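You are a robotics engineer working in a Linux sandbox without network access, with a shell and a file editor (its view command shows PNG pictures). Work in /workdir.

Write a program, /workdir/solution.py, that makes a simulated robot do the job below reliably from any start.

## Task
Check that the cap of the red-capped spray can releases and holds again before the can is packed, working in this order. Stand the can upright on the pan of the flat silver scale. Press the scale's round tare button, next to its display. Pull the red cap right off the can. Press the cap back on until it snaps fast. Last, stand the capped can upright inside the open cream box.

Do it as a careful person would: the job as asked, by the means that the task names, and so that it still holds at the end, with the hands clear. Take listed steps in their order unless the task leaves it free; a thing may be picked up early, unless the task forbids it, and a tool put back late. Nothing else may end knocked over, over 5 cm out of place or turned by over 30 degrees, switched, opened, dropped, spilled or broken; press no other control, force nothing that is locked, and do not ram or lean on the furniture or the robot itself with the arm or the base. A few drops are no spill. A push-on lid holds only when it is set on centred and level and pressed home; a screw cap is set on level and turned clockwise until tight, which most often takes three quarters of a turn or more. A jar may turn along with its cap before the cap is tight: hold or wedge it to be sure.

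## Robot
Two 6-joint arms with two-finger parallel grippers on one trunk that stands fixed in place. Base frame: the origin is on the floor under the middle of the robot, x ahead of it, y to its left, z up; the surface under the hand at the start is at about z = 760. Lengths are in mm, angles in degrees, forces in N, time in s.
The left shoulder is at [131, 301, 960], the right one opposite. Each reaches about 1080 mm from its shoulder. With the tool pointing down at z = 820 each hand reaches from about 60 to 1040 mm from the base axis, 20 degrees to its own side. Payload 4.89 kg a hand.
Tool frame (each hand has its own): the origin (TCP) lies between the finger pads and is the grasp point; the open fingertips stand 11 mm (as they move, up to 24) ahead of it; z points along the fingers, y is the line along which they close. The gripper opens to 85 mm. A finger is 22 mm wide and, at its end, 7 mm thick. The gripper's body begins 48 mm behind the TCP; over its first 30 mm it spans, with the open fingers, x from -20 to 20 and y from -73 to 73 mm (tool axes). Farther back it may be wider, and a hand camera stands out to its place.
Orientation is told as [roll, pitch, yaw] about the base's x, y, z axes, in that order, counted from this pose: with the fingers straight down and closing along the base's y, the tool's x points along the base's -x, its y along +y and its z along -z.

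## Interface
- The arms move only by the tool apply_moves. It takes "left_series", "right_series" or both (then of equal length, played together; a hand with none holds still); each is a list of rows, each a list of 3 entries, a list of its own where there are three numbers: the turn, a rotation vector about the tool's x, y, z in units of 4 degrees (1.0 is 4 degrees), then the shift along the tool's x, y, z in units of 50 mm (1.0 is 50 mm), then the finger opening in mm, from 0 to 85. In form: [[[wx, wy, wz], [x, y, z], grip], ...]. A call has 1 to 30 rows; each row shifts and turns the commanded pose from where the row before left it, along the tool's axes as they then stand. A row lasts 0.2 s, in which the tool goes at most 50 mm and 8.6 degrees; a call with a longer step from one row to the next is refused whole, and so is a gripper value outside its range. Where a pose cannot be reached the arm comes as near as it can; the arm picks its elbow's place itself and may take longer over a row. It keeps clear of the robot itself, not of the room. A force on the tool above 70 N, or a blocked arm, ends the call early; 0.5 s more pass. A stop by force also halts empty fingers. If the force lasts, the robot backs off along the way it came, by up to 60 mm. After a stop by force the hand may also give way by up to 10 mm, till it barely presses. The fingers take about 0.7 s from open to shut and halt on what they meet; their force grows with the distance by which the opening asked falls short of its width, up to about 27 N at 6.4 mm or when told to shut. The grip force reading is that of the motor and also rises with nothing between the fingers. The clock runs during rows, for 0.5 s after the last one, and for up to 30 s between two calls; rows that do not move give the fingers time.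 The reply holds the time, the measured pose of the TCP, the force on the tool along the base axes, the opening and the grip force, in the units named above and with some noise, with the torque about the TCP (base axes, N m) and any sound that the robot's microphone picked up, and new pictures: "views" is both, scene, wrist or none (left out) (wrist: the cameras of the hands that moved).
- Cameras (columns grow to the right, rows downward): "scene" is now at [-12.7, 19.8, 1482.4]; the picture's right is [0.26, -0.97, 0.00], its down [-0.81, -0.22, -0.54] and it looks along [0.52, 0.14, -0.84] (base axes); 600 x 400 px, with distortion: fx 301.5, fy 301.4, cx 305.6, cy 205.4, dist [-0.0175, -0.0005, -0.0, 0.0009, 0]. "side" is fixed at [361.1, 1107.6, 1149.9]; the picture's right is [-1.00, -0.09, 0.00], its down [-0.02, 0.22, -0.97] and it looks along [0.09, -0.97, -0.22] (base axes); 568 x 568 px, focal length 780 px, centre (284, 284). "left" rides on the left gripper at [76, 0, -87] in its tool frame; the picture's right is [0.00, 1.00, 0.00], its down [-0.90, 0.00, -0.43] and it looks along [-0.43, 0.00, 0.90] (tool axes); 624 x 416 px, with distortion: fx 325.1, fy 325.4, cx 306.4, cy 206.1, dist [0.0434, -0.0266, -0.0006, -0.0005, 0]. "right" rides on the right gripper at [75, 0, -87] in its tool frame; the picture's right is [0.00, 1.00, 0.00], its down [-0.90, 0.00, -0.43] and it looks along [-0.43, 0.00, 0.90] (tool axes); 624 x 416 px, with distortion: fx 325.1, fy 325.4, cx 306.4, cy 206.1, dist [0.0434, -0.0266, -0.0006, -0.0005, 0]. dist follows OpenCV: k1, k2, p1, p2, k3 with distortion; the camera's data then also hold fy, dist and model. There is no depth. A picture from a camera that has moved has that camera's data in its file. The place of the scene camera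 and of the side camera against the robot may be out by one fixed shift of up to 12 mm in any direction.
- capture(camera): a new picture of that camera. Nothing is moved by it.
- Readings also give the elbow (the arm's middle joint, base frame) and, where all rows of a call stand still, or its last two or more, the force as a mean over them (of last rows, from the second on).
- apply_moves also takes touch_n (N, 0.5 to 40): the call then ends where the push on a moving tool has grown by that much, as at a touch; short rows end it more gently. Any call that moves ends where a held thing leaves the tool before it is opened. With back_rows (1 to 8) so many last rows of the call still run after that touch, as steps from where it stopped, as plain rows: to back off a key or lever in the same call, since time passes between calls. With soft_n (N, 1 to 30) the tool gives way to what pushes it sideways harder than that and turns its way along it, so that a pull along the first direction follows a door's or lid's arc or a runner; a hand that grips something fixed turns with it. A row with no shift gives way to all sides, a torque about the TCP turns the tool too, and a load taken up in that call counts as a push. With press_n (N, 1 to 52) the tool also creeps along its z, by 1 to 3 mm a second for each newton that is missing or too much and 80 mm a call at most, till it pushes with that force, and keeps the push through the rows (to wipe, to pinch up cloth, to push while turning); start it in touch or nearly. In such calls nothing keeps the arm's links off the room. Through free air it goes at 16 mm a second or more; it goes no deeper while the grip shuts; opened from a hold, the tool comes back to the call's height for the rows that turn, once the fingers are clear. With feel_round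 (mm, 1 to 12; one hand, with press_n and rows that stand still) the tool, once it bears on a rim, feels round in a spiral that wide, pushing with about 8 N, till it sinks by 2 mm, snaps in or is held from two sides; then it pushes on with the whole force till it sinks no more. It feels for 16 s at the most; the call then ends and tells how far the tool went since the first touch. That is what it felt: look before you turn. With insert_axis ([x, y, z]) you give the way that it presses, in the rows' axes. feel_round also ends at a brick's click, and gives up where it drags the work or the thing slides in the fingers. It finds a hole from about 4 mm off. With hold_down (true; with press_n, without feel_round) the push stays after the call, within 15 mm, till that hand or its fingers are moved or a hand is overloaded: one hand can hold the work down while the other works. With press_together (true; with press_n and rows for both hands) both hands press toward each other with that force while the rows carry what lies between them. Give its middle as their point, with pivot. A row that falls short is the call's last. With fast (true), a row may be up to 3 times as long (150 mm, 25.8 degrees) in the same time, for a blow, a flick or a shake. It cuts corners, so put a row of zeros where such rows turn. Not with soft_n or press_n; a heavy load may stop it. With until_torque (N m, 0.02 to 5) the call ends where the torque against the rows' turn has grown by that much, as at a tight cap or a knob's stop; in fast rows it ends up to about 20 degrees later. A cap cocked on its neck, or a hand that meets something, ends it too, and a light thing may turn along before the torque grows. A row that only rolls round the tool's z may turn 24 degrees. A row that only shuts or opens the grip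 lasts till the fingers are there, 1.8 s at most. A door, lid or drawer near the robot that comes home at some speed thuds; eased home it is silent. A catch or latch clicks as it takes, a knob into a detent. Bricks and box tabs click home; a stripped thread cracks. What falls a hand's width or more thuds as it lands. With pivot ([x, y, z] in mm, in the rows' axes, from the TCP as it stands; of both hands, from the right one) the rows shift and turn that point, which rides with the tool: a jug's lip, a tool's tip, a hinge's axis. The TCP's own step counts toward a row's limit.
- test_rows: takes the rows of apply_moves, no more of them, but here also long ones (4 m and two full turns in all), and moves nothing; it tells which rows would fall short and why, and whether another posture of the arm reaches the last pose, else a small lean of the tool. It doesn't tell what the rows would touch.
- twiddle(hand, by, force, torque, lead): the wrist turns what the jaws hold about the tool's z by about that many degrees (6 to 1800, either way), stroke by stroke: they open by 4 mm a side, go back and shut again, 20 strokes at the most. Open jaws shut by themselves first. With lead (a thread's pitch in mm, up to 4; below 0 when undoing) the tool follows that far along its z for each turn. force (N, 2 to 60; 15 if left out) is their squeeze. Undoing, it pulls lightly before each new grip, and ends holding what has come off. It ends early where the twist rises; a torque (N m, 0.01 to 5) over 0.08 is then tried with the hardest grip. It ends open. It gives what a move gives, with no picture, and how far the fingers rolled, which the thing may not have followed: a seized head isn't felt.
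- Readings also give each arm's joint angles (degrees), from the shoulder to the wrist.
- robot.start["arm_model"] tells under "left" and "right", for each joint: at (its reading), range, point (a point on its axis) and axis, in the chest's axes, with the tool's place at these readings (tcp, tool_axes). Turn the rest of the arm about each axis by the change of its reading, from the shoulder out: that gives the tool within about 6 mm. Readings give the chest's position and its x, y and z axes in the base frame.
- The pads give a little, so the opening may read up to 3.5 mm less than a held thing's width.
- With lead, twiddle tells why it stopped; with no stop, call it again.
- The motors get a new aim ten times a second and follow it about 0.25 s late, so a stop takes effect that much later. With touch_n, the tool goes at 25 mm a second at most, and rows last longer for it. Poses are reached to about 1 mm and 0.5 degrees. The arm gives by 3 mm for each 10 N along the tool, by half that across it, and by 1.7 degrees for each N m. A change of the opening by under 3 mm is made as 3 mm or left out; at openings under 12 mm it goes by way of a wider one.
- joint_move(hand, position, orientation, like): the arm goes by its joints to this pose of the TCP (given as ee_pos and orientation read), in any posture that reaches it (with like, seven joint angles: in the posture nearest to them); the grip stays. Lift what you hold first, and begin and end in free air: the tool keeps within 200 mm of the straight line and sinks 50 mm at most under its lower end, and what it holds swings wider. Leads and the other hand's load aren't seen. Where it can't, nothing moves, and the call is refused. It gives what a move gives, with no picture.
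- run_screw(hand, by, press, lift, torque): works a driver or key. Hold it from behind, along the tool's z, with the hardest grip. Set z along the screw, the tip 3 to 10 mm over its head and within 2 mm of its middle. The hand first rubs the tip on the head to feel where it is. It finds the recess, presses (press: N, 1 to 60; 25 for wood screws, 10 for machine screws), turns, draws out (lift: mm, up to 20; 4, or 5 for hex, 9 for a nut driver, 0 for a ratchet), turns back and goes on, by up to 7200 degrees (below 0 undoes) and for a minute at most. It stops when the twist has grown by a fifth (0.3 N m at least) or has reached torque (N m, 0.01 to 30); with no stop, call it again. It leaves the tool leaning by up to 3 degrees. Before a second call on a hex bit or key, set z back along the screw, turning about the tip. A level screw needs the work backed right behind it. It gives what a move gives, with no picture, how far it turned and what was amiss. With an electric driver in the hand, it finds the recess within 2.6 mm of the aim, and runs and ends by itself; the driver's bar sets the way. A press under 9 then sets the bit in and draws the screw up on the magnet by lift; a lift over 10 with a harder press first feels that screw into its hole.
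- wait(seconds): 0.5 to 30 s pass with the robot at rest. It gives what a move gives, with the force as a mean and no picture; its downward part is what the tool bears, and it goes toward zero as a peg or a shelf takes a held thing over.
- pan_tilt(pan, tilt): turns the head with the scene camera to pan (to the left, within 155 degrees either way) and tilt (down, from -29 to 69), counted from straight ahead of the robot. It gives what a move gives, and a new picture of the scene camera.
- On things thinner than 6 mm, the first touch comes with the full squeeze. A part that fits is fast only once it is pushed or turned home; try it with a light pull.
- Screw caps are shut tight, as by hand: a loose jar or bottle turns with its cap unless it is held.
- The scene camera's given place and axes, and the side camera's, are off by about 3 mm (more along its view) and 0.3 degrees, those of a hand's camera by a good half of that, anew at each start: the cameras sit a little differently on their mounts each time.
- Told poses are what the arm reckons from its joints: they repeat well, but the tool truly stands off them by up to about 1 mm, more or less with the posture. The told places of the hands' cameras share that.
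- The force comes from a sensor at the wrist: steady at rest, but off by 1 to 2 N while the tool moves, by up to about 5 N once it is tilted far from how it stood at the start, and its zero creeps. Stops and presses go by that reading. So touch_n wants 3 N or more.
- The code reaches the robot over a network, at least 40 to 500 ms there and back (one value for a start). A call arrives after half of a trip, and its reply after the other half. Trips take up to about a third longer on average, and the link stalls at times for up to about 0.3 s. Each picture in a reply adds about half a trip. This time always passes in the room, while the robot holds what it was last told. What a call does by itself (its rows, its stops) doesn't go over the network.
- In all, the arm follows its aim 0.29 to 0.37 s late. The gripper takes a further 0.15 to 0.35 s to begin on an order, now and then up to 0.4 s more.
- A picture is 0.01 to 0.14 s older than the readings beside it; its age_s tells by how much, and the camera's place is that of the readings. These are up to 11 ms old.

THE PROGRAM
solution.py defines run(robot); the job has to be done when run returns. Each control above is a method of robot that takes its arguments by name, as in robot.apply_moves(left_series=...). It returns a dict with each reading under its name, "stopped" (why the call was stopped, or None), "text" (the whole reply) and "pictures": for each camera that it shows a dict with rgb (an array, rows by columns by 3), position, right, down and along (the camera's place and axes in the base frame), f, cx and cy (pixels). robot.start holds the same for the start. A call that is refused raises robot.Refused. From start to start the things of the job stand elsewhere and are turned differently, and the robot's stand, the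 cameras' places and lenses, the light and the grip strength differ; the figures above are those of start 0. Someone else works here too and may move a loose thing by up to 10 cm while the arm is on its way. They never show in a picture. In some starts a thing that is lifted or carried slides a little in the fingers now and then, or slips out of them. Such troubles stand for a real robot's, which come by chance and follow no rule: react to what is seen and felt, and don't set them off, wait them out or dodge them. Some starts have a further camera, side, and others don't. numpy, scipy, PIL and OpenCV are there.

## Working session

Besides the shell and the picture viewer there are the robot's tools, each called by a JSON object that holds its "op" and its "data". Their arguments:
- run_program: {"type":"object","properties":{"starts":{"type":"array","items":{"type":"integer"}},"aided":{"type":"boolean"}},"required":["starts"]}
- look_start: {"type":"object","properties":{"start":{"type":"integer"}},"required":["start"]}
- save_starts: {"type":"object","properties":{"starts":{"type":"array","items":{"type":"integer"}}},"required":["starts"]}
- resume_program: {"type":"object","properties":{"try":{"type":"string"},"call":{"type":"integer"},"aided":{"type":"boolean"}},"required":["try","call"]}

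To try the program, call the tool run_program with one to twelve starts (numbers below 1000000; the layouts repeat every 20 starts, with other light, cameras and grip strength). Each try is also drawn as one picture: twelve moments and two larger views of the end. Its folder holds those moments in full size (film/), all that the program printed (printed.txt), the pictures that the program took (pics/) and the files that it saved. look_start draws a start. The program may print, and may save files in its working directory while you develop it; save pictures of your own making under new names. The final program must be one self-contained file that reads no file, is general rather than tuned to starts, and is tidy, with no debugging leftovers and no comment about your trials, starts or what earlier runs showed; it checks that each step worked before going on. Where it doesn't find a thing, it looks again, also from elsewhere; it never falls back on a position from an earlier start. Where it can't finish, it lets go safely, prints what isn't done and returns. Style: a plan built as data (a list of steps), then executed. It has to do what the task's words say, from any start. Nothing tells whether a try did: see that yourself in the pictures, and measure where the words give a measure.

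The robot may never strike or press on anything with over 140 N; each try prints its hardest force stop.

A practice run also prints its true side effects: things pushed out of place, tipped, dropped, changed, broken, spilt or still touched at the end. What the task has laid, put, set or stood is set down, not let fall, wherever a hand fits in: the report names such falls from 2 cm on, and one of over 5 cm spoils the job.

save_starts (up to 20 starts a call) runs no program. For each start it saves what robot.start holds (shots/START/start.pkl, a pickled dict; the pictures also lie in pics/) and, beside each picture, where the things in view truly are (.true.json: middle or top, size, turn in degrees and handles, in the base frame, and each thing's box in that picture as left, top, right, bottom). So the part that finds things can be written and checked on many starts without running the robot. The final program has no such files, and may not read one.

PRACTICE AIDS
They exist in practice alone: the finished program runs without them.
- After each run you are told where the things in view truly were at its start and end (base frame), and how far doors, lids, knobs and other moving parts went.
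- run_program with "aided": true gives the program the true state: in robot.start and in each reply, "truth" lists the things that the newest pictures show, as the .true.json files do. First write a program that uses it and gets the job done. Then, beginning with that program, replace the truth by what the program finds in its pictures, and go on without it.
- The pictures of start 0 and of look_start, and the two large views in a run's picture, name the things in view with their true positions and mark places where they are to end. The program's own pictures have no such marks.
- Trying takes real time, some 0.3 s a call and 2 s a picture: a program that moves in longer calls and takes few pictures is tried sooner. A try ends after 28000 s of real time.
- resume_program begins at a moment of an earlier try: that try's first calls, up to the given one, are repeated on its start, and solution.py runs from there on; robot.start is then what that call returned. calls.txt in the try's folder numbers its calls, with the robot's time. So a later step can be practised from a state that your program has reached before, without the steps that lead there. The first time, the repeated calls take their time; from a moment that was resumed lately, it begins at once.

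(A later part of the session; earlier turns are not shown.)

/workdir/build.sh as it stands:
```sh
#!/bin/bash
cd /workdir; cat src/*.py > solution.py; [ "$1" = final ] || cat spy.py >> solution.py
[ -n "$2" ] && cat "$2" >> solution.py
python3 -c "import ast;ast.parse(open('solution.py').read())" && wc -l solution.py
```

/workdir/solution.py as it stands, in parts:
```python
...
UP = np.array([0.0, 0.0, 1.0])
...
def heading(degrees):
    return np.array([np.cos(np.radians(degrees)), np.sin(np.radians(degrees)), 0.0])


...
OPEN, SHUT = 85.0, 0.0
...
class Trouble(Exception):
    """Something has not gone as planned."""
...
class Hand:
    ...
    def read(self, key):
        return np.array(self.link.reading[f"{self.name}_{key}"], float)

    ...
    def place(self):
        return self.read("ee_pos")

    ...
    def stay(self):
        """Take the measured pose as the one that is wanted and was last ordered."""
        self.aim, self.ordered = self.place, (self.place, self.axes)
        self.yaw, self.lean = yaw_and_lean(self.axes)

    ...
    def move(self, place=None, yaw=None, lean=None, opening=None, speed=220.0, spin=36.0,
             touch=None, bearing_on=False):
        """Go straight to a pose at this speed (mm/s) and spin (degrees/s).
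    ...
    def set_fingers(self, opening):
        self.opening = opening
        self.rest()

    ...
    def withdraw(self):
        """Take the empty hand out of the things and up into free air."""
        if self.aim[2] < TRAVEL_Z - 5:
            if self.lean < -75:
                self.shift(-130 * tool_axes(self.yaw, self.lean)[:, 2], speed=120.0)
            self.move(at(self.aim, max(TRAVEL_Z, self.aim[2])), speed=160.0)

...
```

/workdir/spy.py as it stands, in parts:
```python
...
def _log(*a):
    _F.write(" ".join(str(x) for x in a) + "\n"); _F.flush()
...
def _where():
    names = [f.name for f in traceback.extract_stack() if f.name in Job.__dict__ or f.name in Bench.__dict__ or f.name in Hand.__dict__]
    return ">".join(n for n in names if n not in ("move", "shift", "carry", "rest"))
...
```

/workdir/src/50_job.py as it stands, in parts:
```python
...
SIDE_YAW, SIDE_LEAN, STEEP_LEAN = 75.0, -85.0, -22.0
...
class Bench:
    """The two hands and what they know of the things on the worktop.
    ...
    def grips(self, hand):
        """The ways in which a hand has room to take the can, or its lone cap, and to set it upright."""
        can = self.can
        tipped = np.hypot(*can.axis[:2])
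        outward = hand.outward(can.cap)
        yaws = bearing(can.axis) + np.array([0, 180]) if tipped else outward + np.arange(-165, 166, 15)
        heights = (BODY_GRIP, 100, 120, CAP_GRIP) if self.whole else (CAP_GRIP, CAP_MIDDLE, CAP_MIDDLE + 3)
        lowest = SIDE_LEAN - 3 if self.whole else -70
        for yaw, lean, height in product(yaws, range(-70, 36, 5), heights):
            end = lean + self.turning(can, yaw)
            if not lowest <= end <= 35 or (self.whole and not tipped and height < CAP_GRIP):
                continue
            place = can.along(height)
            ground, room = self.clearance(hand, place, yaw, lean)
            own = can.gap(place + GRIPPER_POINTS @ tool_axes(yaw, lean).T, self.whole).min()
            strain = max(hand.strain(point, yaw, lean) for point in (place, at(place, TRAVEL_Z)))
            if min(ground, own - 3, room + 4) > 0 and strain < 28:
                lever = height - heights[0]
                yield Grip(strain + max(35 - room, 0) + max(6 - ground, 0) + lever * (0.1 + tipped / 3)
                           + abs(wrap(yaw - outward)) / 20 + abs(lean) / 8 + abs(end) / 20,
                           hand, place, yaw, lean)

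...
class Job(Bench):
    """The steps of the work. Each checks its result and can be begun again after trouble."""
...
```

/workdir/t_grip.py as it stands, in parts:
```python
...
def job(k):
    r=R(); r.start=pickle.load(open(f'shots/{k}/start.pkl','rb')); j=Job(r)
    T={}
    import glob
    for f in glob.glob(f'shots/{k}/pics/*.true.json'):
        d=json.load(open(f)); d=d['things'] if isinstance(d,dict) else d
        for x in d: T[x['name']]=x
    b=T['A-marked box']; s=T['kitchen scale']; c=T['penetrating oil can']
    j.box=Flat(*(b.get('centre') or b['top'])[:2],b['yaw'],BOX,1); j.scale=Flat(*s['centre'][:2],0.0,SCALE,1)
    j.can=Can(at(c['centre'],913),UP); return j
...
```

```bash
cd /workdir && sed -i "s/s=T\['kitchen scale'\]; /s=T.get('kitchen scale',{'centre':[500,270]}); /" t_grip.py && python3 t_grip.py
```

```text
0 l e8 yaw-29(0) lean-5 z910 | r e7 yaw56(0) lean0 z928 | r e9 yaw66(45) lean0 z913 | r e36 yaw352(-29) lean5 z796 | [([280.0, 200.0], -90), ([480.0, 40.0], 93)] 1.9 0.8
1 l e8 yaw-50(15) lean0 z910 | r e9 yaw58(0) lean10 z928 | r e9 yaw72(45) lean0 z913 | l e40 yaw186(-124) lean5 z796 | [([440.0, 120.0], 7), ([360.0, 40.0], 57)] 1.6 1.1
2 l e7 yaw-53(0) lean0 z910 | r e7 yaw56(0) lean0 z928 | r e7 yaw4(0) lean0 z913 | r e39 yaw278(-85) lean5 z796 | [([480.0, 80.0], -39), ([520.0, -120.0], 78)] 1.3 1.0
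3 l e7 yaw-45(0) lean0 z910 | r e9 yaw58(0) lean10 z928 | r e8 yaw53(30) lean0 z913 | r e41 yaw159(136) lean5 z796 | [([280.0, 200.0], -45), ([520.0, 0.0], 87)] 1.9 1.2
4 l e7 yaw-53(0) lean0 z910 | r e9 yaw56(0) lean15 z928 | r e7 yaw30(0) lean0 z913 | r e38 yaw95(64) lean5 z796 | [([320.0, 240.0], 10), ([320.0, 80.0], 63)] 2.0 1.2
5 l e7 yaw-34(0) lean0 z910 | r e8 yaw54(0) lean5 z928 | r e8 yaw-4(-30) lean0 z913 | l e37 yaw249(-57) lean5 z796 | [([320.0, 240.0], -35), ([320.0, -40.0], 101)] 2.0 1.5
6 l e7 yaw-64(0) lean0 z910 | r e7 yaw52(0) lean0 z928 | r e8 yaw34(30) lean0 z913 | r e42 yaw151(146) lean5 z796 | [([440.0, 0.0], -3), ([560.0, -120.0], 76)] 2.0 1.2
7 l e7 yaw-52(0) lean0 z910 | r e7 yaw56(0) lean0 z928 | r e7 yaw15(0) lean0 z913 | l e37 yaw263(-40) lean10 z796 | [([440.0, 80.0], 3), ([520.0, 0.0], 87)] 1.9 1.2
8 l e7 yaw-57(0) lean0 z910 | r e7 yaw54(0) lean0 z928 | r e7 yaw8(0) lean0 z913 | r e39 yaw279(-88) lean5 z796 | [([280.0, 200.0], -90), ([560.0, -80.0], 79)] 1.9 1.1
9 l e7 yaw-42(0) lean0 z910 | r e7 yaw54(0) lean0 z928 | r e7 yaw2(0) lean0 z913 | r e39 yaw90(87) lean5 z796 | [([440.0, 0.0], -3), ([600.0, -120.0], 74)] 1.9 1.2
10 l e7 yaw-73(0) lean0 z910 | r e7 yaw54(0) lean0 z928 | r e8 yaw45(30) lean0 z913 | r e36 yaw342(-32) lean5 z796 | [([440.0, 0.0], -3), ([320.0, -160.0], 90)] 1.9 1.1
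11 l e7 yaw-50(0) lean0 z910 | r e9 yaw58(0) lean10 z928 | r e8 yaw39(30) lean0 z913 | r e36 yaw327(-41) lean5 z796 | [([560.0, 120.0], -76), ([600.0, -120.0], 74)] 1.7 1.0
12 l e7 yaw-59(0) lean0 z910 | r e7 yaw54(0) lean0 z928 | r e8 yaw30(30) lean0 z913 | r e41 yaw139(139) lean5 z796 | [([440.0, 0.0], -48), ([560.0, -160.0], 72)] 1.8 1.0
13 l e7 yaw-62(0) lean0 z910 | r e7 yaw54(0) lean0 z928 | r e8 yaw16(15) lean0 z913 | r e41 yaw131(129) lean5 z796 | [([440.0, 0.0], -3), ([560.0, -120.0], 76)] 2.0 0.7
14 l e7 yaw-50(0) lean0 z910 | r e7 yaw56(0) lean0 z928 | r e7 yaw17(0) lean0 z913 | l e34 yaw308(4) lean5 z796 | [([480.0, 80.0], -39), ([440.0, 0.0], 48)] 1.3 0.8
15 l e7 yaw-41(0) lean0 z910 | r e7 yaw56(0) lean0 z928 | r e8 yaw-8(-15) lean0 z913 | r e37 yaw56(48) lean5 z796 | [([480.0, 80.0], -39), ([560.0, -80.0], 79)] 1.2 0.7
16 l e7 yaw-44(0) lean0 z910 | r e9 yaw58(0) lean10 z928 | r e9 yaw82(45) lean0 z913 | l e40 yaw190(-124) lean5 z796 | [([280.0, 200.0], 0), ([320.0, 120.0], 109)] 1.3 0.7
17 l e7 yaw-47(0) lean0 z910 | r e7 yaw56(0) lean0 z928 | r e7 yaw-2(0) lean0 z913 | r e39 yaw85(86) lean5 z796 | [([520.0, 80.0], -81), ([520.0, -160.0], 74)] 1.3 0.7
18 l e7 yaw-60(0) lean0 z910 | r e8 yaw54(0) lean5 z928 | r e7 yaw5(0) lean0 z913 | r e40 yaw110(105) lean5 z796 | [([480.0, 80.0], -39), ([480.0, -120.0], 81)] 1.3 0.7
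19 l e8 yaw-38(30) lean0 z910 | r e7 yaw54(0) lean0 z928 | r e7 yaw27(0) lean0 z913 | l e34 yaw313(6) lean5 z796 | [([280.0, 160.0], -5), ([280.0, -40.0], 60)] 1.7 1.0
```

```bash
cd /workdir && python3 - <<'E'
p='src/50_job.py'; s=open(p).read()
s=s.replace("lowest = SIDE_LEAN - 3 if self.whole else -70","lowest = -25 if can.tilt < 25 else SIDE_LEAN - 3 if self.whole else -70")
open(p,'w').write(s)
E
cat > x/faults.py <<'E'

# ================================================================ development: deliberate drops
_rng = None; _done = set()
def _drop(job, hand, place, yaw, lean, name):
    _done.add(name)
    _log("!! FAULT", name, np.round(place).tolist(), round(yaw), round(lean))
    hand.move(place, yaw, lean)
    job.can = hand.held
    hand.set_fingers(72.0); hand.withdraw(); hand.set_fingers(SHUT); hand.stay()
    raise Trouble("dropped on purpose")
_carry = Bench.carry
def _carry2(self, hand, place, yaw=None, lean=None, **o):
    global _rng
    if _rng is None: _rng = np.random.default_rng(int(abs(self.box.x * 1000 + self.scale.y * 77)) + SEED)
    r = _rng; w = _where()
    if "low" in FAULTS and "low" not in _done and w.endswith("stand_on_pan>hold_at"):
        _drop(self, hand, hand.aim + (-10 * UP), r.uniform(-180, 180), r.uniform(25, 35), "low")
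    if "cap" in FAULTS and "cap" not in _done and "settle_cap" in w:
        _drop(self, hand, hand.aim + r.uniform(*CAP_OFF) * heading(r.uniform(0, 360)), hand.yaw, hand.lean, "cap")
    if "near" in FAULTS and "near" not in _done and "lift_into_box" in w and place[2] > 1100:
        _drop(self, hand, hand.aim + (-10 * UP), r.uniform(-180, 180), r.uniform(25, 35), "near")
    if "box" in FAULTS and "box" not in _done and "lift_into_box" in w and o.get("touch"):
        _drop(self, hand, hand.aim + r.uniform(0, 40) * heading(r.uniform(0, 360)), self.box.yaw + r.choice([0, 180]) + r.uniform(-40, 40), r.uniform(*BOX_LEAN), "box")
    return _carry(self, hand, place, yaw, lean, **o)
Bench.carry = _carry2
_push = Job.push_home
def _push2(self):
    if "tips" in FAULTS and "tips" not in _done:
        _done.add("tips"); return False
    return _push(self)
Job.push_home = _push2
SEED, CAP_OFF, BOX_LEAN = 0, (10, 45), (10, 35)
E
cat > mk.sh <<'E'
#!/bin/bash
cd /workdir; ./build.sh dev x/faults.py; echo "$1" >> solution.py
E
chmod +x mk.sh; ./mk.sh 'FAULTS=("cap","tips","box")'
```

```text
1484 solution.py
```

{"op": "run_program", "data": {"starts": [2,3,4], "aided": true}}

```text
start 2: the program ran to its end; ended at 175 s after 80 calls; force stops 0; side effects: lubricant is still touched; picture: runs/012_start2/film.png
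truly, at the start (base frame, mm): penetrating oil can middle [426.0, -62.0, 841.0], turned 4.0 degrees; kitchen scale pan top [518.0, 270.0, 778.0], turned -90.0 degrees; kitchen scale tare button middle [414.0, 215.0, 779.0], slid to -0.0 (shut 0.0, open 2.0); A-marked box top [531.0, -390.0, 763.0], turned 98.0 degrees; A-marked box rear latch middle [511.0, -251.0, 911.0], turned to 165.0 degrees (shut 0.0, open 165.0); grey latch tongue middle [509.0, -241.0, 904.0], turned to 0.0 degrees (shut 0.0, open 20.0); lid middle [426.0, -62.0, 913.0], turned 4.0 degrees; A-marked box middle [531.0, -390.0, 848.0], turned 98.0 degrees; kitchen scale middle [500.0, 270.0, 769.0], turned -90.0 degrees; A-marked box front latch middle [551.0, -529.0, 911.0], turned to 165.0 degrees (shut 0.0, open 165.0); grey latch tongue middle [553.0, -539.0, 904.0], turned to 0.0 degrees (shut 0.0, open 20.0); grey strap end middle [877.0, -156.0, 771.0], turned to -0.0 degrees (shut 0.0, open 33.0); loading pin middle [840.0, 270.0, 855.0], turned -70.0 degrees; A-marked box lid handle middle [912.0, -176.0, 771.0], slid to -0.0 (shut 0.0, open 22.0); A-marked box lid middle [912.0, -176.0, 768.0], turned -30.0 degrees; collar grip middle [831.0, -433.0, 775.0], turned to -0.0 degrees (shut 0.0, open 40.0)
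truly, at the end (base frame, mm): 
truly, parts that move: kitchen scale tare button slides from 0 (shut) to 2 (open) mm: -0 at the start, -0 to 1.5 on the way, -0 at the end; A-marked box rear latch turns from 0 (shut) to 165 (open) degrees: 165 at the start, 165 to 165 on the way, 165 at the end; grey latch tongue turns from 0 (shut) to 20 (open) degrees: 0 at the start, 0 to 0 on the way, 0 at the end; A-marked box front latch turns from 0 (shut) to 165 (open) degrees: 165 at the start, 165 to 165 on the way, 165 at the end; grey latch tongue turns from 0 (shut) to 20 (open) degrees: 0 at the start, 0 to 0 on the way, 0 at the end; grey strap end turns from 0 (shut) to 33 (open) degrees: -0 at the start, -0 to -0 on the way, -0 at the end; A-marked box lid handle slides from 0 (shut) to 22 (open) mm: -0 at the start, -0 to -0 on the way, -0 at the end; collar grip turns from 0 (shut) to 40 (open) degrees: -0 at the start, -0 to -0 on the way, -0 at the end
press the cap back on: dropped on purpose
press the cap back on: the right hand fell short of its aim
press the cap back on: the left hand fell short of its aim
press the cap back on: the left hand fell short of its aim
press the cap back on: the left hand fell short of its aim
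press the cap back on: the left hand fell short of its aim
press the cap back on: the left hand fell short of its aim
press the cap back on: the left hand fell short of its aim
press the cap back on: the left hand fell short of its aim
press the cap back on: the left hand fell short of its aim
Not done: press the cap back on; stand the can in the box

start 3: the program ran to its end; ended at 140 s after 70 calls; force stops 0; side effects: none; picture: runs/012_start3/film.png
truly, at the start (base frame, mm): penetrating oil can middle [363.0, 116.0, 841.0], turned -39.0 degrees; kitchen scale pan top [518.0, 320.0, 778.0], turned -90.0 degrees; kitchen scale tare button middle [414.0, 265.0, 779.0], slid to -0.0 (shut 0.0, open 2.0); lid middle [363.0, 116.0, 913.0], turned -39.0 degrees; A-marked box rear latch middle [599.0, -300.0, 911.0], turned to 165.0 degrees (shut 0.0, open 165.0); A-marked box front latch middle [335.0, -202.0, 911.0], turned to 165.0 degrees (shut 0.0, open 165.0); grey latch tongue middle [608.0, -304.0, 904.0], turned to 0.0 degrees (shut 0.0, open 20.0); grey latch tongue middle [326.0, -198.0, 904.0], turned to 0.0 degrees (shut 0.0, open 20.0); A-marked box middle [467.0, -251.0, 848.0], turned -21.0 degrees; kitchen scale middle [500.0, 320.0, 769.0], turned -90.0 degrees
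truly, at the end (base frame, mm): penetrating oil can middle [517.0, 319.0, 859.0], turned 6.0 degrees; kitchen scale pan top [518.0, 320.0, 778.0], turned -90.0 degrees; kitchen scale tare button middle [414.0, 265.0, 779.0], slid to -0.0 (shut 0.0, open 2.0); lid middle [517.0, 319.0, 931.0], turned 6.0 degrees; kitchen scale middle [500.0, 320.0, 769.0], turned -90.0 degrees; loading pin middle [840.0, 320.0, 855.0], turned -70.0 degrees; 1.25 kg weight plate middle [878.0, 597.0, 785.0], turned 5.0 degrees; 2.5 kg weight plate middle [880.0, 600.0, 769.0], turned -65.0 degrees
truly, parts that move: kitchen scale tare button slides from 0 (shut) to 2 (open) mm: -0 at the start, -0 to 1.1 on the way, -0 at the end; A-marked box rear latch turns from 0 (shut) to 165 (open) degrees: 165 at the start, 165 to 165 on the way, 165 at the end; A-marked box front latch turns from 0 (shut) to 165 (open) degrees: 165 at the start, 165 to 165 on the way, 165 at the end; grey latch tongue turns from 0 (shut) to 20 (open) degrees: 0 at the start, 0 to 0 on the way, 0 at the end; grey latch tongue turns from 0 (shut) to 20 (open) degrees: 0 at the start, 0 to 0 on the way, 0 at the end
pull the cap off: the right hand fell short of its aim
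pull the cap off: the right hand fell short of its aim
pull the cap off: the right hand fell short of its aim
pull the cap off: the right hand fell short of its aim
pull the cap off: the right hand fell short of its aim
pull the cap off: the right hand fell short of its aim
pull the cap off: the right hand fell short of its aim
pull the cap off: the right hand fell short of its aim
pull the cap off: the right hand fell short of its aim
pull the cap off: the right hand fell short of its aim
Not done: pull the cap off; press the cap back on; stand the can in the box

start 4: the program ran to its end; ended at 307 s after 152 calls; force stops 0; side effects: none; picture: runs/012_start4/film.png
truly, at the start (base frame, mm): penetrating oil can middle [330.0, 68.0, 841.0], turned 92.0 degrees; kitchen scale pan top [568.0, 320.0, 778.0], turned -90.0 degrees; kitchen scale tare button middle [464.0, 265.0, 779.0], slid to -0.0 (shut 0.0, open 2.0); A-marked box top [523.0, -148.0, 763.0], turned -85.0 degrees; A-marked box front latch middle [510.0, -8.0, 911.0], turned to 165.0 degrees (shut 0.0, open 165.0); grey latch tongue middle [509.0, 2.0, 904.0], turned to 0.0 degrees (shut 0.0, open 20.0); lid middle [330.0, 68.0, 913.0], turned 92.0 degrees; kitchen scale middle [550.0, 320.0, 769.0], turned -90.0 degrees; A-marked box middle [523.0, -148.0, 848.0], turned -85.0 degrees; A-marked box rear latch middle [536.0, -288.0, 911.0], turned to 165.0 degrees (shut 0.0, open 165.0); grey latch tongue middle [537.0, -298.0, 904.0], turned to 0.0 degrees (shut 0.0, open 20.0); loading pin middle [890.0, 320.0, 855.0], turned -70.0 degrees
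truly, at the end (base frame, mm): penetrating oil can middle [568.0, 320.0, 859.0], turned 145.0 degrees; kitchen scale pan top [568.0, 320.0, 778.0], turned -90.0 degrees; kitchen scale tare button middle [464.0, 265.0, 779.0], slid to -0.0 (shut 0.0, open 2.0); lid middle [555.0, 303.0, 930.0], turned 132.0 degrees; kitchen scale middle [550.0, 320.0, 769.0], turned -90.0 degrees; grey latch tongue middle [509.0, 2.0, 904.0], turned to 0.0 degrees (shut 0.0, open 20.0); A-marked box front latch middle [510.0, -8.0, 911.0], turned to 165.0 degrees (shut 0.0, open 165.0); loading pin middle [890.0, 320.0, 855.0], turned -70.0 degrees
truly, parts that move: kitchen scale tare button slides from 0 (shut) to 2 (open) mm: -0 at the start, -0 to 1.6 on the way, -0 at the end; A-marked box front latch turns from 0 (shut) to 165 (open) degrees: 165 at the start, 165 to 165 on the way, 165 at the end; grey latch tongue turns from 0 (shut) to 20 (open) degrees: 0 at the start, 0 to 0 on the way, 0 at the end; A-marked box rear latch turns from 0 (shut) to 165 (open) degrees: 165 at the start, 165 to 165 on the way, 165 at the end; grey latch tongue turns from 0 (shut) to 20 (open) degrees: 0 at the start, 0 to 0 on the way, 0 at the end; grey latch tongue turns from 0 (shut) to 20 (open) degrees: 0 at the start, 0 to 0 on the way, 0 at the end
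pull the cap off: the right hand fell short of its aim
press the cap back on: dropped on purpose
press the cap back on: the right hand fell short of its aim
press the cap back on: the right hand fell short of its aim
press the cap back on: the right hand fell short of its aim
press the cap back on: the right hand fell short of its aim
press the cap back on: the right hand fell short of its aim
press the cap back on: the right hand fell short of its aim
press the cap back on: the right hand fell short of its aim
press the cap back on: the right hand fell short of its aim
press the cap back on: the right hand fell short of its aim
Not done: press the cap back on; stand the can in the box
```

```bash
cd /workdir && ls && ls src src_v1 && wc -l src/*.py && cat build.sh mk.sh
```

```text
base.py
build.sh
calib.py
dev.py
ev.py
exp1.py
exp2.py
forces.py
kin.py
lg.py
logs.py
m.py
mk.sh
mont.py
pics
pics.py
runs
shots
solution.py
spy.py
src
src_v1
start0
t_btn.py
t_can.py
t_flat.py
t_grip.py
t_held.py
t_mask.py
t_reach.py
truth.py
v
x
src:
00_head.py
10_view.py
20_flat.py
25_panel.py
30_can.py
40_hand.py
50_job.py

src_v1:
00_head.py
10_view.py
20_flat.py
25_panel.py
30_can.py
40_hand.py
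50_job.py
   82 src/00_head.py
   41 src/10_view.py
  123 src/20_flat.py
   37 src/25_panel.py
  214 src/30_can.py
  290 src/40_hand.py
  607 src/50_job.py
 1394 total
#!/bin/bash
cd /workdir; cat src/*.py > solution.py; [ "$1" = final ] || cat spy.py >> solution.py
[ -n "$2" ] && cat "$2" >> solution.py
python3 -c "import ast;ast.parse(open('solution.py').read())" && wc -l solution.py
#!/bin/bash
cd /workdir; ./build.sh dev x/faults.py; echo "$1" >> solution.py
```

```bash
cd /workdir && for f in src/*.py; do echo "#### $f"; done; cat src/0*.py src/1*.py | head -700
```

```text
#### src/00_head.py
#### src/10_view.py
#### src/20_flat.py
#### src/25_panel.py
#### src/30_can.py
#### src/40_hand.py
#### src/50_job.py
"""Weigh, tare, uncap, recap and pack a spray can with a two-armed robot.

The left hand stands the can on the scale, presses the tare button and holds the can's body.
The right hand pulls the cap off, presses it home again and stands the can in the box.
Lengths are in mm, angles in degrees and forces in N; places are in the robot's base frame.
"""
from collections import namedtuple
from contextlib import suppress
from functools import partial
from itertools import cycle, product

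import cv2
import numpy as np
from scipy.optimize import least_squares
from scipy.spatial.transform import Rotation

# The things of the job.
TABLE_Z = 760.0
CAN_RADIUS, CAN_HEIGHT, CAP_HEIGHT = 33.0, 176.0, 46.0
PAN_Z, BOX_FLOOR_Z, RIM_Z = TABLE_Z + 18, TABLE_Z + 3, TABLE_Z + 177
Outline = namedtuple("Outline", "length width corner z")
SCALE = Outline(219.0, 169.0, 19.0, PAN_Z)
BOX = Outline(276.0, 197.0, 37.0, RIM_Z - 2)
BOX_LIP, BOX_TAPER = 10.0, 18.0
PAN_AT, DISPLAY_AT, BUTTON_AT = (18.0, 0.0), (-85.5, 0.0), (-85.5, -55.0)
BUTTON_RADIUS, BUTTON_Z = 9.0, PAN_Z + 3

UP = np.array([0.0, 0.0, 1.0])


# ---------------------------------------------------------------- geometry

def turn(axes, degrees):
    return Rotation.from_euler(axes, degrees, degrees=True).as_matrix()


def heading(degrees):
    return np.array([np.cos(np.radians(degrees)), np.sin(np.radians(degrees)), 0.0])


def bearing(vector):
    return float(np.degrees(np.arctan2(vector[1], vector[0])))


def wrap(degrees, period=360.0):
    return (degrees + period / 2) % period - period / 2


def at(point, z):
    return np.array([point[0], point[1], z], float)


def flat_distance(a, b):
    return float(np.hypot(a[0] - b[0], a[1] - b[1]))


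class Flat(namedtuple("Flat", "x y yaw shape score")):
    """A level rounded rectangle: the scale's plate or the box's rim."""

    @property
    def middle(self):
        return np.array([self.x, self.y, self.shape.z])

    def point(self, local):
        local = np.asarray(local, float)
        return (self.middle + local[..., :1] * heading(self.yaw)
                + local[..., 1:2] * heading(self.yaw + 90))

    def local(self, point):
        offset = np.asarray(point, float)[..., :2] - (self.x, self.y)
        return offset @ turn("z", self.yaw)[:2, :2]

    def gap(self, point):
        """Level distance of points from the outline, below zero inside it."""
        core = np.array(self.shape[:2]) / 2 - self.shape.corner
        beyond = np.abs(self.local(point)) - core
        return (np.linalg.norm(np.maximum(beyond, 0), axis=-1)
                + np.minimum(beyond.max(axis=-1), 0) - self.shape.corner)


# ---------------------------------------------------------------- seeing

class View:
    """A picture together with the geometry of the camera that took it."""

    def __init__(self, picture):
        self.rgb = np.ascontiguousarray(picture["rgb"], dtype=np.uint8)
        self.origin = np.array(picture["position"], float)
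        self.axes = np.array([picture[k] for k in ("right", "down", "along")], float)
        self.focal = np.array([picture["f"], picture.get("fy", picture["f"])], float)
        self.centre = np.array([picture["cx"], picture["cy"]], float)
        self.dist = np.array(picture.get("dist", np.zeros(5)), float)
        self.size = np.array(self.rgb.shape[1::-1])

    def project(self, points):
        """Pixels of base-frame points; what lies behind the camera lands far outside."""
        local = (np.asarray(points, float) - self.origin) @ self.axes.T
        depth = np.maximum(local[..., 2], 1.0)
        x, y = local[..., 0] / depth, local[..., 1] / depth
        k1, k2, p1, p2, k3 = self.dist
        r2 = np.minimum(x * x + y * y, 2.5)
        gain = 1 + r2 * (k1 + r2 * (k2 + r2 * k3))
        x, y = np.clip(x, -8, 8), np.clip(y, -8, 8)
        u = x * gain + 2 * p1 * x * y + p2 * (r2 + 2 * x * x)
        v = y * gain + 2 * p2 * x * y + p1 * (r2 + 2 * y * y)
        return np.stack([u, v], -1) * self.focal + self.centre - 0.5

    def at_height(self, pixel, z):
        """The point at height z that is seen at this pixel."""
        plain = (np.asarray(pixel, float) + 0.5 - self.centre) / self.focal
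        x, y = cv2.undistortPoints(plain.reshape(1, 1, 2), np.eye(3), self.dist).ravel()
        ray = np.array([x, y, 1.0]) @ self.axes
        return self.origin + ray * (z - self.origin[2]) / min(ray[2], -1e-3)

    def sees(self, points, margin=2):
        pixels = self.project(points)
        return np.all((pixels >= margin) & (pixels <= self.size - 1 - margin), axis=-1)

    def sample(self, image, points):
        """Values of an image of this view at a two-dimensional array of points."""
        pixels = self.project(points).astype(np.float32)
        return cv2.remap(image, pixels[..., 0], pixels[..., 1], cv2.INTER_LINEAR,
                         borderMode=cv2.BORDER_REPLICATE)
```

```bash
cd /workdir && cat src/20_flat.py src/25_panel.py src/30_can.py
```

```text
def outline_points(shape, spacing=9.0):
    """Points round a rounded rectangle, in its own frame, and their inward normals."""
    half = np.array(shape[:2]) / 2 - shape.corner
    points, normals = [], []
    for side in range(4):
        out, along = heading(90 * side)[:2], heading(90 * side + 90)[:2]
        depth, reach = half[side % 2], half[1 - side % 2]
        for s in np.linspace(-reach, reach, int(2 * reach / spacing) + 1):
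            points.append(out * (depth + shape.corner) + along * s)
            normals.append(-out)
        for angle in (22.5, 45.0, 67.5):
            radial = heading(90 * side + angle)[:2]
            points.append(out * depth + along * reach + radial * shape.corner)
            normals.append(-radial)
    return np.array(points), np.array(normals)


def brightness(view):
    """Logarithmic brightness with the worktop's specks taken out."""
    grey = cv2.GaussianBlur(view.rgb[..., :2].mean(axis=2).astype(np.float32), (0, 0), 0.6)
    grey = cv2.morphologyEx(grey, cv2.MORPH_OPEN, np.ones((3, 3), np.uint8))
    return np.log(grey + 25)


def outline_candidates(view, bright, shape, near, reach, count, cell=3.0):
    """The best places and turns of a light outline on a darker ground, seen from straight above."""
    pad = int(np.hypot(shape.length, shape.width) / 2 / cell) + 2
    span = np.arange(-int(reach / cell) - pad, int(reach / cell) + pad + 1) * cell
    grid = np.stack(np.broadcast_arrays(near[0] + span[None], near[1] + span[:, None], shape.z), -1)
    plan = cv2.GaussianBlur(view.sample(bright, grid), (0, 0), 1.3)
    slope = np.stack(np.gradient(plan)[::-1])
    size = np.hypot(*slope) + 1e-6
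    slope *= np.tanh(size / 0.08) / size * view.sees(grid, 4)
    points, normals = outline_points(shape)
    inner = len(span) - 2 * pad
    best, best_yaw = np.full((inner, inner), -1.0), np.zeros((inner, inner))
    for yaw in range(0, 180, 3):
        spin = turn("z", yaw)[:2, :2].T
        total = np.zeros((inner, inner), np.float32)
        for (i, j), normal in zip(np.rint(points @ spin / cell).astype(int) + pad,
                                  (normals @ spin).astype(np.float32)):
            window = slope[:, j:j + inner, i:i + inner]
            total += normal[0] * window[0] + normal[1] * window[1]
        best_yaw[total > best] = yaw
        best = np.maximum(best, total)
    found = []
    for _ in range(count):
        j, i = np.unravel_index(best.argmax(), best.shape)
        found.append(Flat(*grid[j + pad, i + pad, :2], best_yaw[j, i], shape, 0.0))
        best[max(j - 6, 0):j + 7, max(i - 6, 0):i + 7] = -2
    return found


def fit_outline(view, bright, flat):
    """Settle an outline on the picture's edges; its score is the share of it that lies on one."""
    points, normals = outline_points(flat.shape, 5.0)
    pixel = np.linalg.norm(flat.middle - view.origin) / view.focal[0]
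    for reach in (10.0, 5.0, 3.0):
        steps = np.arange(-reach - pixel, reach + pixel + 0.01, 0.25)
        across = points[:, None] + steps[:, None] * normals[:, None]
        rise = (view.sample(bright, flat.point(across + 1.2 * pixel * normals[:, None]))
                - view.sample(bright, flat.point(across - 1.2 * pixel * normals[:, None])))
        peak = rise.argmax(axis=1)
        edge = ((rise.max(axis=1) > 0.1) & (peak > 0) & (peak < len(steps) - 1)
                & view.sees(flat.point(points), 5))
        if edge.sum() < 20:
            return flat._replace(score=0.0)
        seen = flat.point(across[np.arange(len(points)), peak])[edge]
        fit = least_squares(lambda p: Flat(*p, flat.shape, 0).gap(seen), flat[:3],
                            loss="cauchy", f_scale=pixel)
        flat = Flat(*fit.x, flat.shape, np.sum(np.abs(fit.fun) < 1.5 + pixel) / len(points))
    return flat


def patch(view, image, flat, centre, half, cell=0.5):
    """An upright cut-out of the scale's plate; rows run along its x, columns along its y."""
    x, y = (np.arange(-h, h + 0.01, cell) + c for h, c in zip(half, centre))
    return view.sample(image, flat.point(np.stack(np.meshgrid(x, y, indexing="ij"), -1)))


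def panel_contrast(view, scale):
    """How much the places of the display and the button stand out from the plain plate."""
    colour = np.log(view.rgb.astype(np.float32) + 25)

    def mean(x, y, half):
        return patch(view, colour, scale, (x, y), half, 1.0).reshape(-1, 3).mean(axis=0)

    if not view.sees(scale.point([DISPLAY_AT, BUTTON_AT])).all():
        return 0.0
    green = (mean(*DISPLAY_AT, (9, 27)) - mean(DISPLAY_AT[0] + 21, 0, (4, 27))) @ (-0.5, 1, -0.5)
    dark = (mean(BUTTON_AT[0] + 19, BUTTON_AT[1], (4, 6)) - mean(*BUTTON_AT, (6, 6))).mean()
    return float(np.clip(green / 0.08, 0, 1) + np.clip(dark / 0.5, 0, 1))


def find_scale(view, near, reach, least=0.55):
    """The scale, with its x pointing away from the display, or None."""
    bright = brightness(view)
    found = []
    for guess in outline_candidates(view, bright, SCALE, near, reach, 4):
        flat = fit_outline(view, bright, guess)
        for scale in (flat, flat._replace(yaw=flat.yaw - 180)):
            panel = panel_contrast(view, scale)
            if scale.score >= least and panel > 0.5:
                found.append((scale.score + 0.3 * panel, scale))
    return max(found, key=lambda f: f[0])[1] if found else None


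def find_box(view, near, reach, least=0.5):
    """The box's rim, or None."""
    bright = brightness(view)
    found = []
    for guess in outline_candidates(view, bright, BOX, near, reach, 4):
        box = fit_outline(view, bright, guess)
        points, normals = outline_points(BOX)
        rim = box.point(points + 5 * normals)
        rim = rim[view.sees(rim)]
        if box.score >= least and len(rim):
            red, green, blue = np.median(view.sample(view.rgb, rim[None])[0], axis=0)
            if green > 70 and blue < 1.25 * red:
                found.append(box)
    return max(found, key=lambda b: b.score) if found else None


def find_button(view, scale):
    """The middle of the tare button: a dark disc on the plate near where it is due. Or None."""
    cell, half = 0.5, 26.0
    grey = np.log(view.rgb.mean(axis=2).astype(np.float32) + 25)
    top = scale._replace(shape=SCALE._replace(z=BUTTON_Z - 1))
    cut = cv2.GaussianBlur(patch(view, grey, top, BUTTON_AT, (half, half), cell), (0, 0), 1.0)
    pad = int((BUTTON_RADIUS + 3) / cell)
    inner = len(cut) - 2 * pad

    def ring(radius):
        shifts = np.rint([heading(a)[:2] * radius / cell for a in range(0, 360, 15)]).astype(int) + pad
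        return np.array([cut[i:i + inner, j:j + inner] for i, j in shifts])

    step = ring(BUTTON_RADIUS + 1.5) - ring(BUTTON_RADIUS - 1.5)
    score = np.tanh(step / 0.3).mean(axis=0) + 0.1 * step.mean(axis=0)
    index = np.unravel_index(score.argmax(), score.shape)
    if np.mean(step[:, index[0], index[1]] > 0.05) < 0.6:
        return None
    return at(top.point(BUTTON_AT + (np.array(index) + pad) * cell - half), BUTTON_Z)


def shows_zero(view, scale, button):
    """Whether the display holds the short '0 g' rather than a weight; None if it can't be read."""
    middle = scale.local(button) - BUTTON_AT + DISPLAY_AT
    if not view.sees(scale.point(middle + np.array([(0, -28), (0, 28)]))).all():
        return None
    cut = patch(view, view.rgb[..., 1].astype(np.float32), scale, middle, (8, 27))
    cut = cv2.GaussianBlur(cut, (0, 0), 0.8)
    ink = np.percentile(cv2.morphologyEx(cut, cv2.MORPH_BLACKHAT, np.ones((11, 11))), 90, axis=0)
    offset = np.abs(np.linspace(-27, 27, len(ink)))
    centre = np.percentile(ink[offset < 15], 70)
    if centre < 10:
        return None
    ends = ink[(offset > 19) & (offset < 25)].reshape(2, -1).mean(axis=1)
    return bool(ends.max() < 0.3 * centre)


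class Can(namedtuple("Can", "cap axis")):
    """A pose of the can or of its cap alone: the cap's middle and the way from foot to top."""

    def along(self, height):
        """The point on the axis at this height over the can's foot."""
        return self.cap + (height - CAP_MIDDLE) * self.axis

    @property
    def foot(self):
        return self.along(0.0)

    @property
    def tilt(self):
        return float(np.degrees(np.arccos(np.clip(self.axis[2], -1, 1))))

    def gap(self, points, whole=True):
        """How far points lie outside the can, or outside its cap alone."""
        height = (points - self.foot) @ self.axis
        radius = np.linalg.norm(points - self.foot - height[:, None] * self.axis, axis=1)
        return np.max([radius - CAN_RADIUS, height - CAN_HEIGHT,
                       (0.0 if whole else CAP_RIM) - height], axis=0)


CAP_RIM, CAP_MIDDLE, CAP_TOP = CAN_HEIGHT - CAP_HEIGHT, CAN_HEIGHT - CAP_HEIGHT / 2, CAN_HEIGHT - 2.5
CAP_RADII = (32.2, 31.5)
# Bands round the can's body: heights over the foot, what is seen there, and its weight.
BODY_BANDS = ((3.0, 12.0, "red", 0.3), (12.0, 54.0, "painted", 0.1), (54.0, 126.0, "white", 0.2))


class Colours:
    """What a picture tells about where the can's red and white bands are."""

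    def __init__(self, view, last_row=np.inf):
        self.view, self.last_row = view, last_row
        rgb = cv2.GaussianBlur(view.rgb.astype(np.float32), (0, 0), 0.7)
        r, g, b = np.moveaxis(rgb, 2, 0)
        excess = r - np.maximum(g, b) - np.maximum(g - b, 0)
        block = np.ones((5, 5), np.uint8)
        sure = (excess > 18) & (excess > 0.14 * (r + 30))
        share = excess / np.maximum(cv2.dilate(excess, block), 18)
        self.red = np.clip(2.5 * share - 0.7, 0, 1) * cv2.dilate(sure.astype(np.uint8), block)
        strong = ((excess > 25) & (excess > 0.3 * (r + 30))).astype(np.uint8)
        strong = cv2.morphologyEx(strong, cv2.MORPH_OPEN, np.ones((3, 3)))
        self.hulls = [cv2.convexHull(outline) for outline in
                      cv2.findContours(strong, cv2.RETR_EXTERNAL, cv2.CHAIN_APPROX_SIMPLE)[0]]
        # Glare and fingers hide parts of the cap: what a red patch encloses counts as undecided.
        doubt = np.zeros_like(self.red)
        for hull in self.hulls:
            cv2.fillConvexPoly(doubt, hull, 0.55)
        self.red = np.maximum(self.red, cv2.erode(doubt, block))
        grey = cv2.medianBlur(view.rgb[..., 1].copy(), 5).astype(np.float32)
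        ground = np.percentile(grey, 35)
        light = np.clip((grey - 1.15 * ground) / (0.6 * ground + 10), 0, 1)
        weights = {"red": self.red, "painted": np.maximum(light, self.red), "white": light - self.red}
        self.sums = {name: np.cumsum(np.pad(w, 1), axis=1, dtype=np.float32)
                     for name, w in weights.items()}

    def blobs(self, least=25):
        """The middles of the red patches, the largest first."""
        moments = sorted(map(cv2.moments, self.hulls), key=lambda m: -m["m00"])
        return [np.array([m["m10"], m["m01"]]) / m["m00"] for m in moments if m["m00"] >= least]

    def enclosed(self, name, loops):
        """The summed weight and the area in the picture inside each closed loop of points."""
        pixels = np.minimum(self.view.project(loops), (np.inf, self.last_row))
        after = np.roll(pixels, -1, axis=1)
        middle, rise = (pixels + after) / 2, (after - pixels)[..., 1]
        sums = cv2.remap(self.sums[name], (middle[..., 0] + 0.5).astype(np.float32),
                         (middle[..., 1] + 1).astype(np.float32), cv2.INTER_LINEAR,
                         borderMode=cv2.BORDER_REPLICATE)
        area = (middle[..., 0] * rise).sum(axis=1)
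        return (sums * rise).sum(axis=1) * np.sign(area), np.abs(area)

    def agreement(self, caps, axes, whole, fine=32):
        """For each pose: the red pixels and all pixels within the cap, and the body's match (0 to 1)."""
        sight = self.view.origin - caps
        height = (sight * axes).sum(axis=1)
        side = sight - height[:, None] * axes + 1e-6
        distance = np.linalg.norm(side, axis=1)
        front = side / distance[:, None]
        beside = np.cross(axes, front)

        def surface(angles, heights, radii):
            ring = (np.cos(angles)[..., None] * front[:, None]
                    + np.sin(angles)[..., None] * beside[:, None])
            return (caps[:, None] + radii[:, None] * ring
                    + (heights - CAP_MIDDLE)[:, None] * axes[:, None])

        rim = np.linspace(-1, 1, fine, endpoint=False)
        edge = np.linspace(0, 1, fine // 2, endpoint=False)
        sweep = np.r_[rim, np.ones_like(edge), -rim, -np.ones_like(edge)]
        rise = np.r_[np.zeros_like(rim), edge, np.ones_like(rim), 1 - edge]

        def band(name, heights, radii):
            level = np.polyval(np.polyfit(heights, radii, 1), height + CAP_MIDDLE)
            limit = np.arccos(np.clip(level / distance, -1, 1))[:, None]
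            return self.enclosed(name, surface(limit * sweep, np.interp(rise, (0, 1), heights),
                                               np.interp(rise, (0, 1), radii)))

        def end(level, radius):
            ones = np.ones(2 * fine)
            circle = np.linspace(0, 2 * np.pi, 2 * fine, endpoint=False) + np.zeros((len(caps), 1))
            return np.array(self.enclosed("red", surface(circle, level * ones, radius * ones)))

        cap = np.array(band("red", (CAP_RIM, CAP_TOP), CAP_RADII))
        cap += (height + CAP_MIDDLE > CAP_TOP) * end(CAP_TOP, CAP_RADII[1])
        body = np.zeros(len(caps))
        if whole:
            for low, high, name, weight in BODY_BANDS:
                total, area = band(name, (low, high), (CAN_RADIUS, CAN_RADIUS))
                body += weight / 0.6 * total / (area + cap[1] * (high - low) / 2500 + 1e-6)
        else:
            cap += (height + CAP_MIDDLE < CAP_RIM) * end(CAP_RIM, CAP_RADII[0])
        return cap[0], cap[1], body

    def cap_area(self, point):
        """About how many pixels the cap covers at this place."""
        offset = point - self.view.origin
        distance = np.linalg.norm(offset)
        slant = max(offset @ self.view.axes[2] / distance, 0.4)
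        return 4200.0 * (self.view.focal[0] / distance) ** 2 / slant ** 3

    def quality(self, can, whole=True):
        """How fully and exactly the cap's outline holds a red patch, and the body's match."""
        caps = np.array([can.cap, can.cap + 0.15 * (self.view.origin - can.cap)])
        red, area, body = self.agreement(caps, np.array([can.axis, can.axis]), whole)
        spill = (red[1] - red[0]) / max(area[1] - area[0], 1.0)
        return float(red[0] / max(area[0], 1.0) - spill), float(body[0])


def sphere(count):
    k = np.arange(count) + 0.5
    z = 1 - 2 * k / count
    angle = k * np.pi * (3 - np.sqrt(5))
    return np.stack([np.sqrt(1 - z * z) * np.cos(angle), np.sqrt(1 - z * z) * np.sin(angle), z], 1)


def match(looks, caps, axes, whole, anchor, fine=32):
    """The mean agreement of poses with several pictures; the anchor sets the cap's size in each."""
    total = 0.0
    for look in looks:
        red, area, body = look.agreement(caps, axes, whole, fine)
        total += (2 * red - area) / look.cap_area(anchor) + 0.5 * body
    return total / len(looks)


def refine_can(looks, can, whole=True, shifts=np.eye(3), tilts=None, spread=8.0):
    """Improve a pose by a shrinking random search over the given ways to shift and to tilt."""
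    rng = np.random.default_rng(0)
    tilts = np.linalg.svd(can.axis[None])[2][1:] if tilts is None else np.reshape(tilts, (-1, 3))
    count = len(shifts) + len(tilts)
    mean, root = np.zeros(count), np.eye(count) * spread

    def poses(p):
        axes = can.axis + 0.012 * p[:, len(shifts):] @ tilts
        return can.cap + p[:, :len(shifts)] @ shifts, axes / np.linalg.norm(axes, axis=1, keepdims=True)

    for _ in range(6 + 2 * count):
        tries = mean + rng.standard_normal((30 * count, count)) @ root
        best = tries[np.argsort(-match(looks, *poses(tries), whole, can.cap))[:5 * count]]
        root = np.linalg.qr(np.r_[(best - mean) / np.sqrt(len(best)) * 0.9, root * 0.35], mode="r")
        mean = best.mean(axis=0)
    caps, axes = poses(mean[None])
    return Can(caps[0], axes[0])


def shift_can(looks, can, whole=True):
    """Improve the place of a resting can without lifting or tilting it."""
    return refine_can(looks, can, whole, shifts=np.eye(3)[:2], tilts=(), spread=4.0)


def depth_below_cap(axes, whole=True):
    """How far the lowest point of the can, or of its cap alone, lies under the cap's middle."""
    ends = np.array([0.0 if whole else CAP_RIM, CAN_HEIGHT]) - CAP_MIDDLE
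    return (CAN_RADIUS * np.sqrt(np.maximum(1 - axes[..., 2] ** 2, 0))
            - (axes[..., 2:] * ends).min(axis=-1))


def work_area_margin(points):
    """How far points lie inside the free part of the worktop."""
    x, y = points[..., 0], points[..., 1]
    return np.minimum(np.minimum(x - 100, 800 - x), 680 - np.abs(y))


def find_can(looks, whole=True, near=None, reach=np.inf):
    """The best pose of a resting can or lone cap, from the first picture's red patches."""
    view = looks[0].view
    axes = np.r_[[UP], [heading(a) for a in range(0, 360, 8)], sphere(400)]
    axes = axes[axes[:, 2] > (-0.3 if whole else -0.01)]
    heights = depth_below_cap(axes, whole)
    usual = 0.05 * ((axes[:, 2] == 1) | (axes[:, 2] == 0))
    guesses = []
    for pixel in looks[0].blobs()[:4]:
        low = view.at_height(pixel, TABLE_Z)
        rising = view.at_height(pixel, TABLE_Z + 1) - low
        middle = low + 90 * rising
        if work_area_margin(middle) < -120 or (near is not None and flat_distance(middle, near) > reach):
            continue
        for support in (TABLE_Z, PAN_Z) if whole else (TABLE_Z, PAN_Z, PAN_Z + CAP_RIM - 8):
            caps = low + (support - TABLE_Z + heights)[:, None] * rising
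            scores = match(looks, caps, axes, whole, middle, 12) + usual
            for group in (axes[:, 2] == 1, axes[:, 2] == 0, usual == 0):
                k = np.where(group, scores, -np.inf).argmax()
                guesses.append((scores[k], Can(caps[k], axes[k])))
    if not guesses:
        return None
    guesses.sort(key=lambda guess: -guess[0])
    fits = [refine_can(looks, guess, whole) for _, guess in guesses[:5]]
    scores = match(looks, np.array([f.cap for f in fits]), np.array([f.axis for f in fits]),
                   whole, fits[0].cap)
    scores += [0.03 * (f.tilt < 6 or abs(f.tilt - 90) < 8) for f in fits]
    return fits[scores.argmax()]
```

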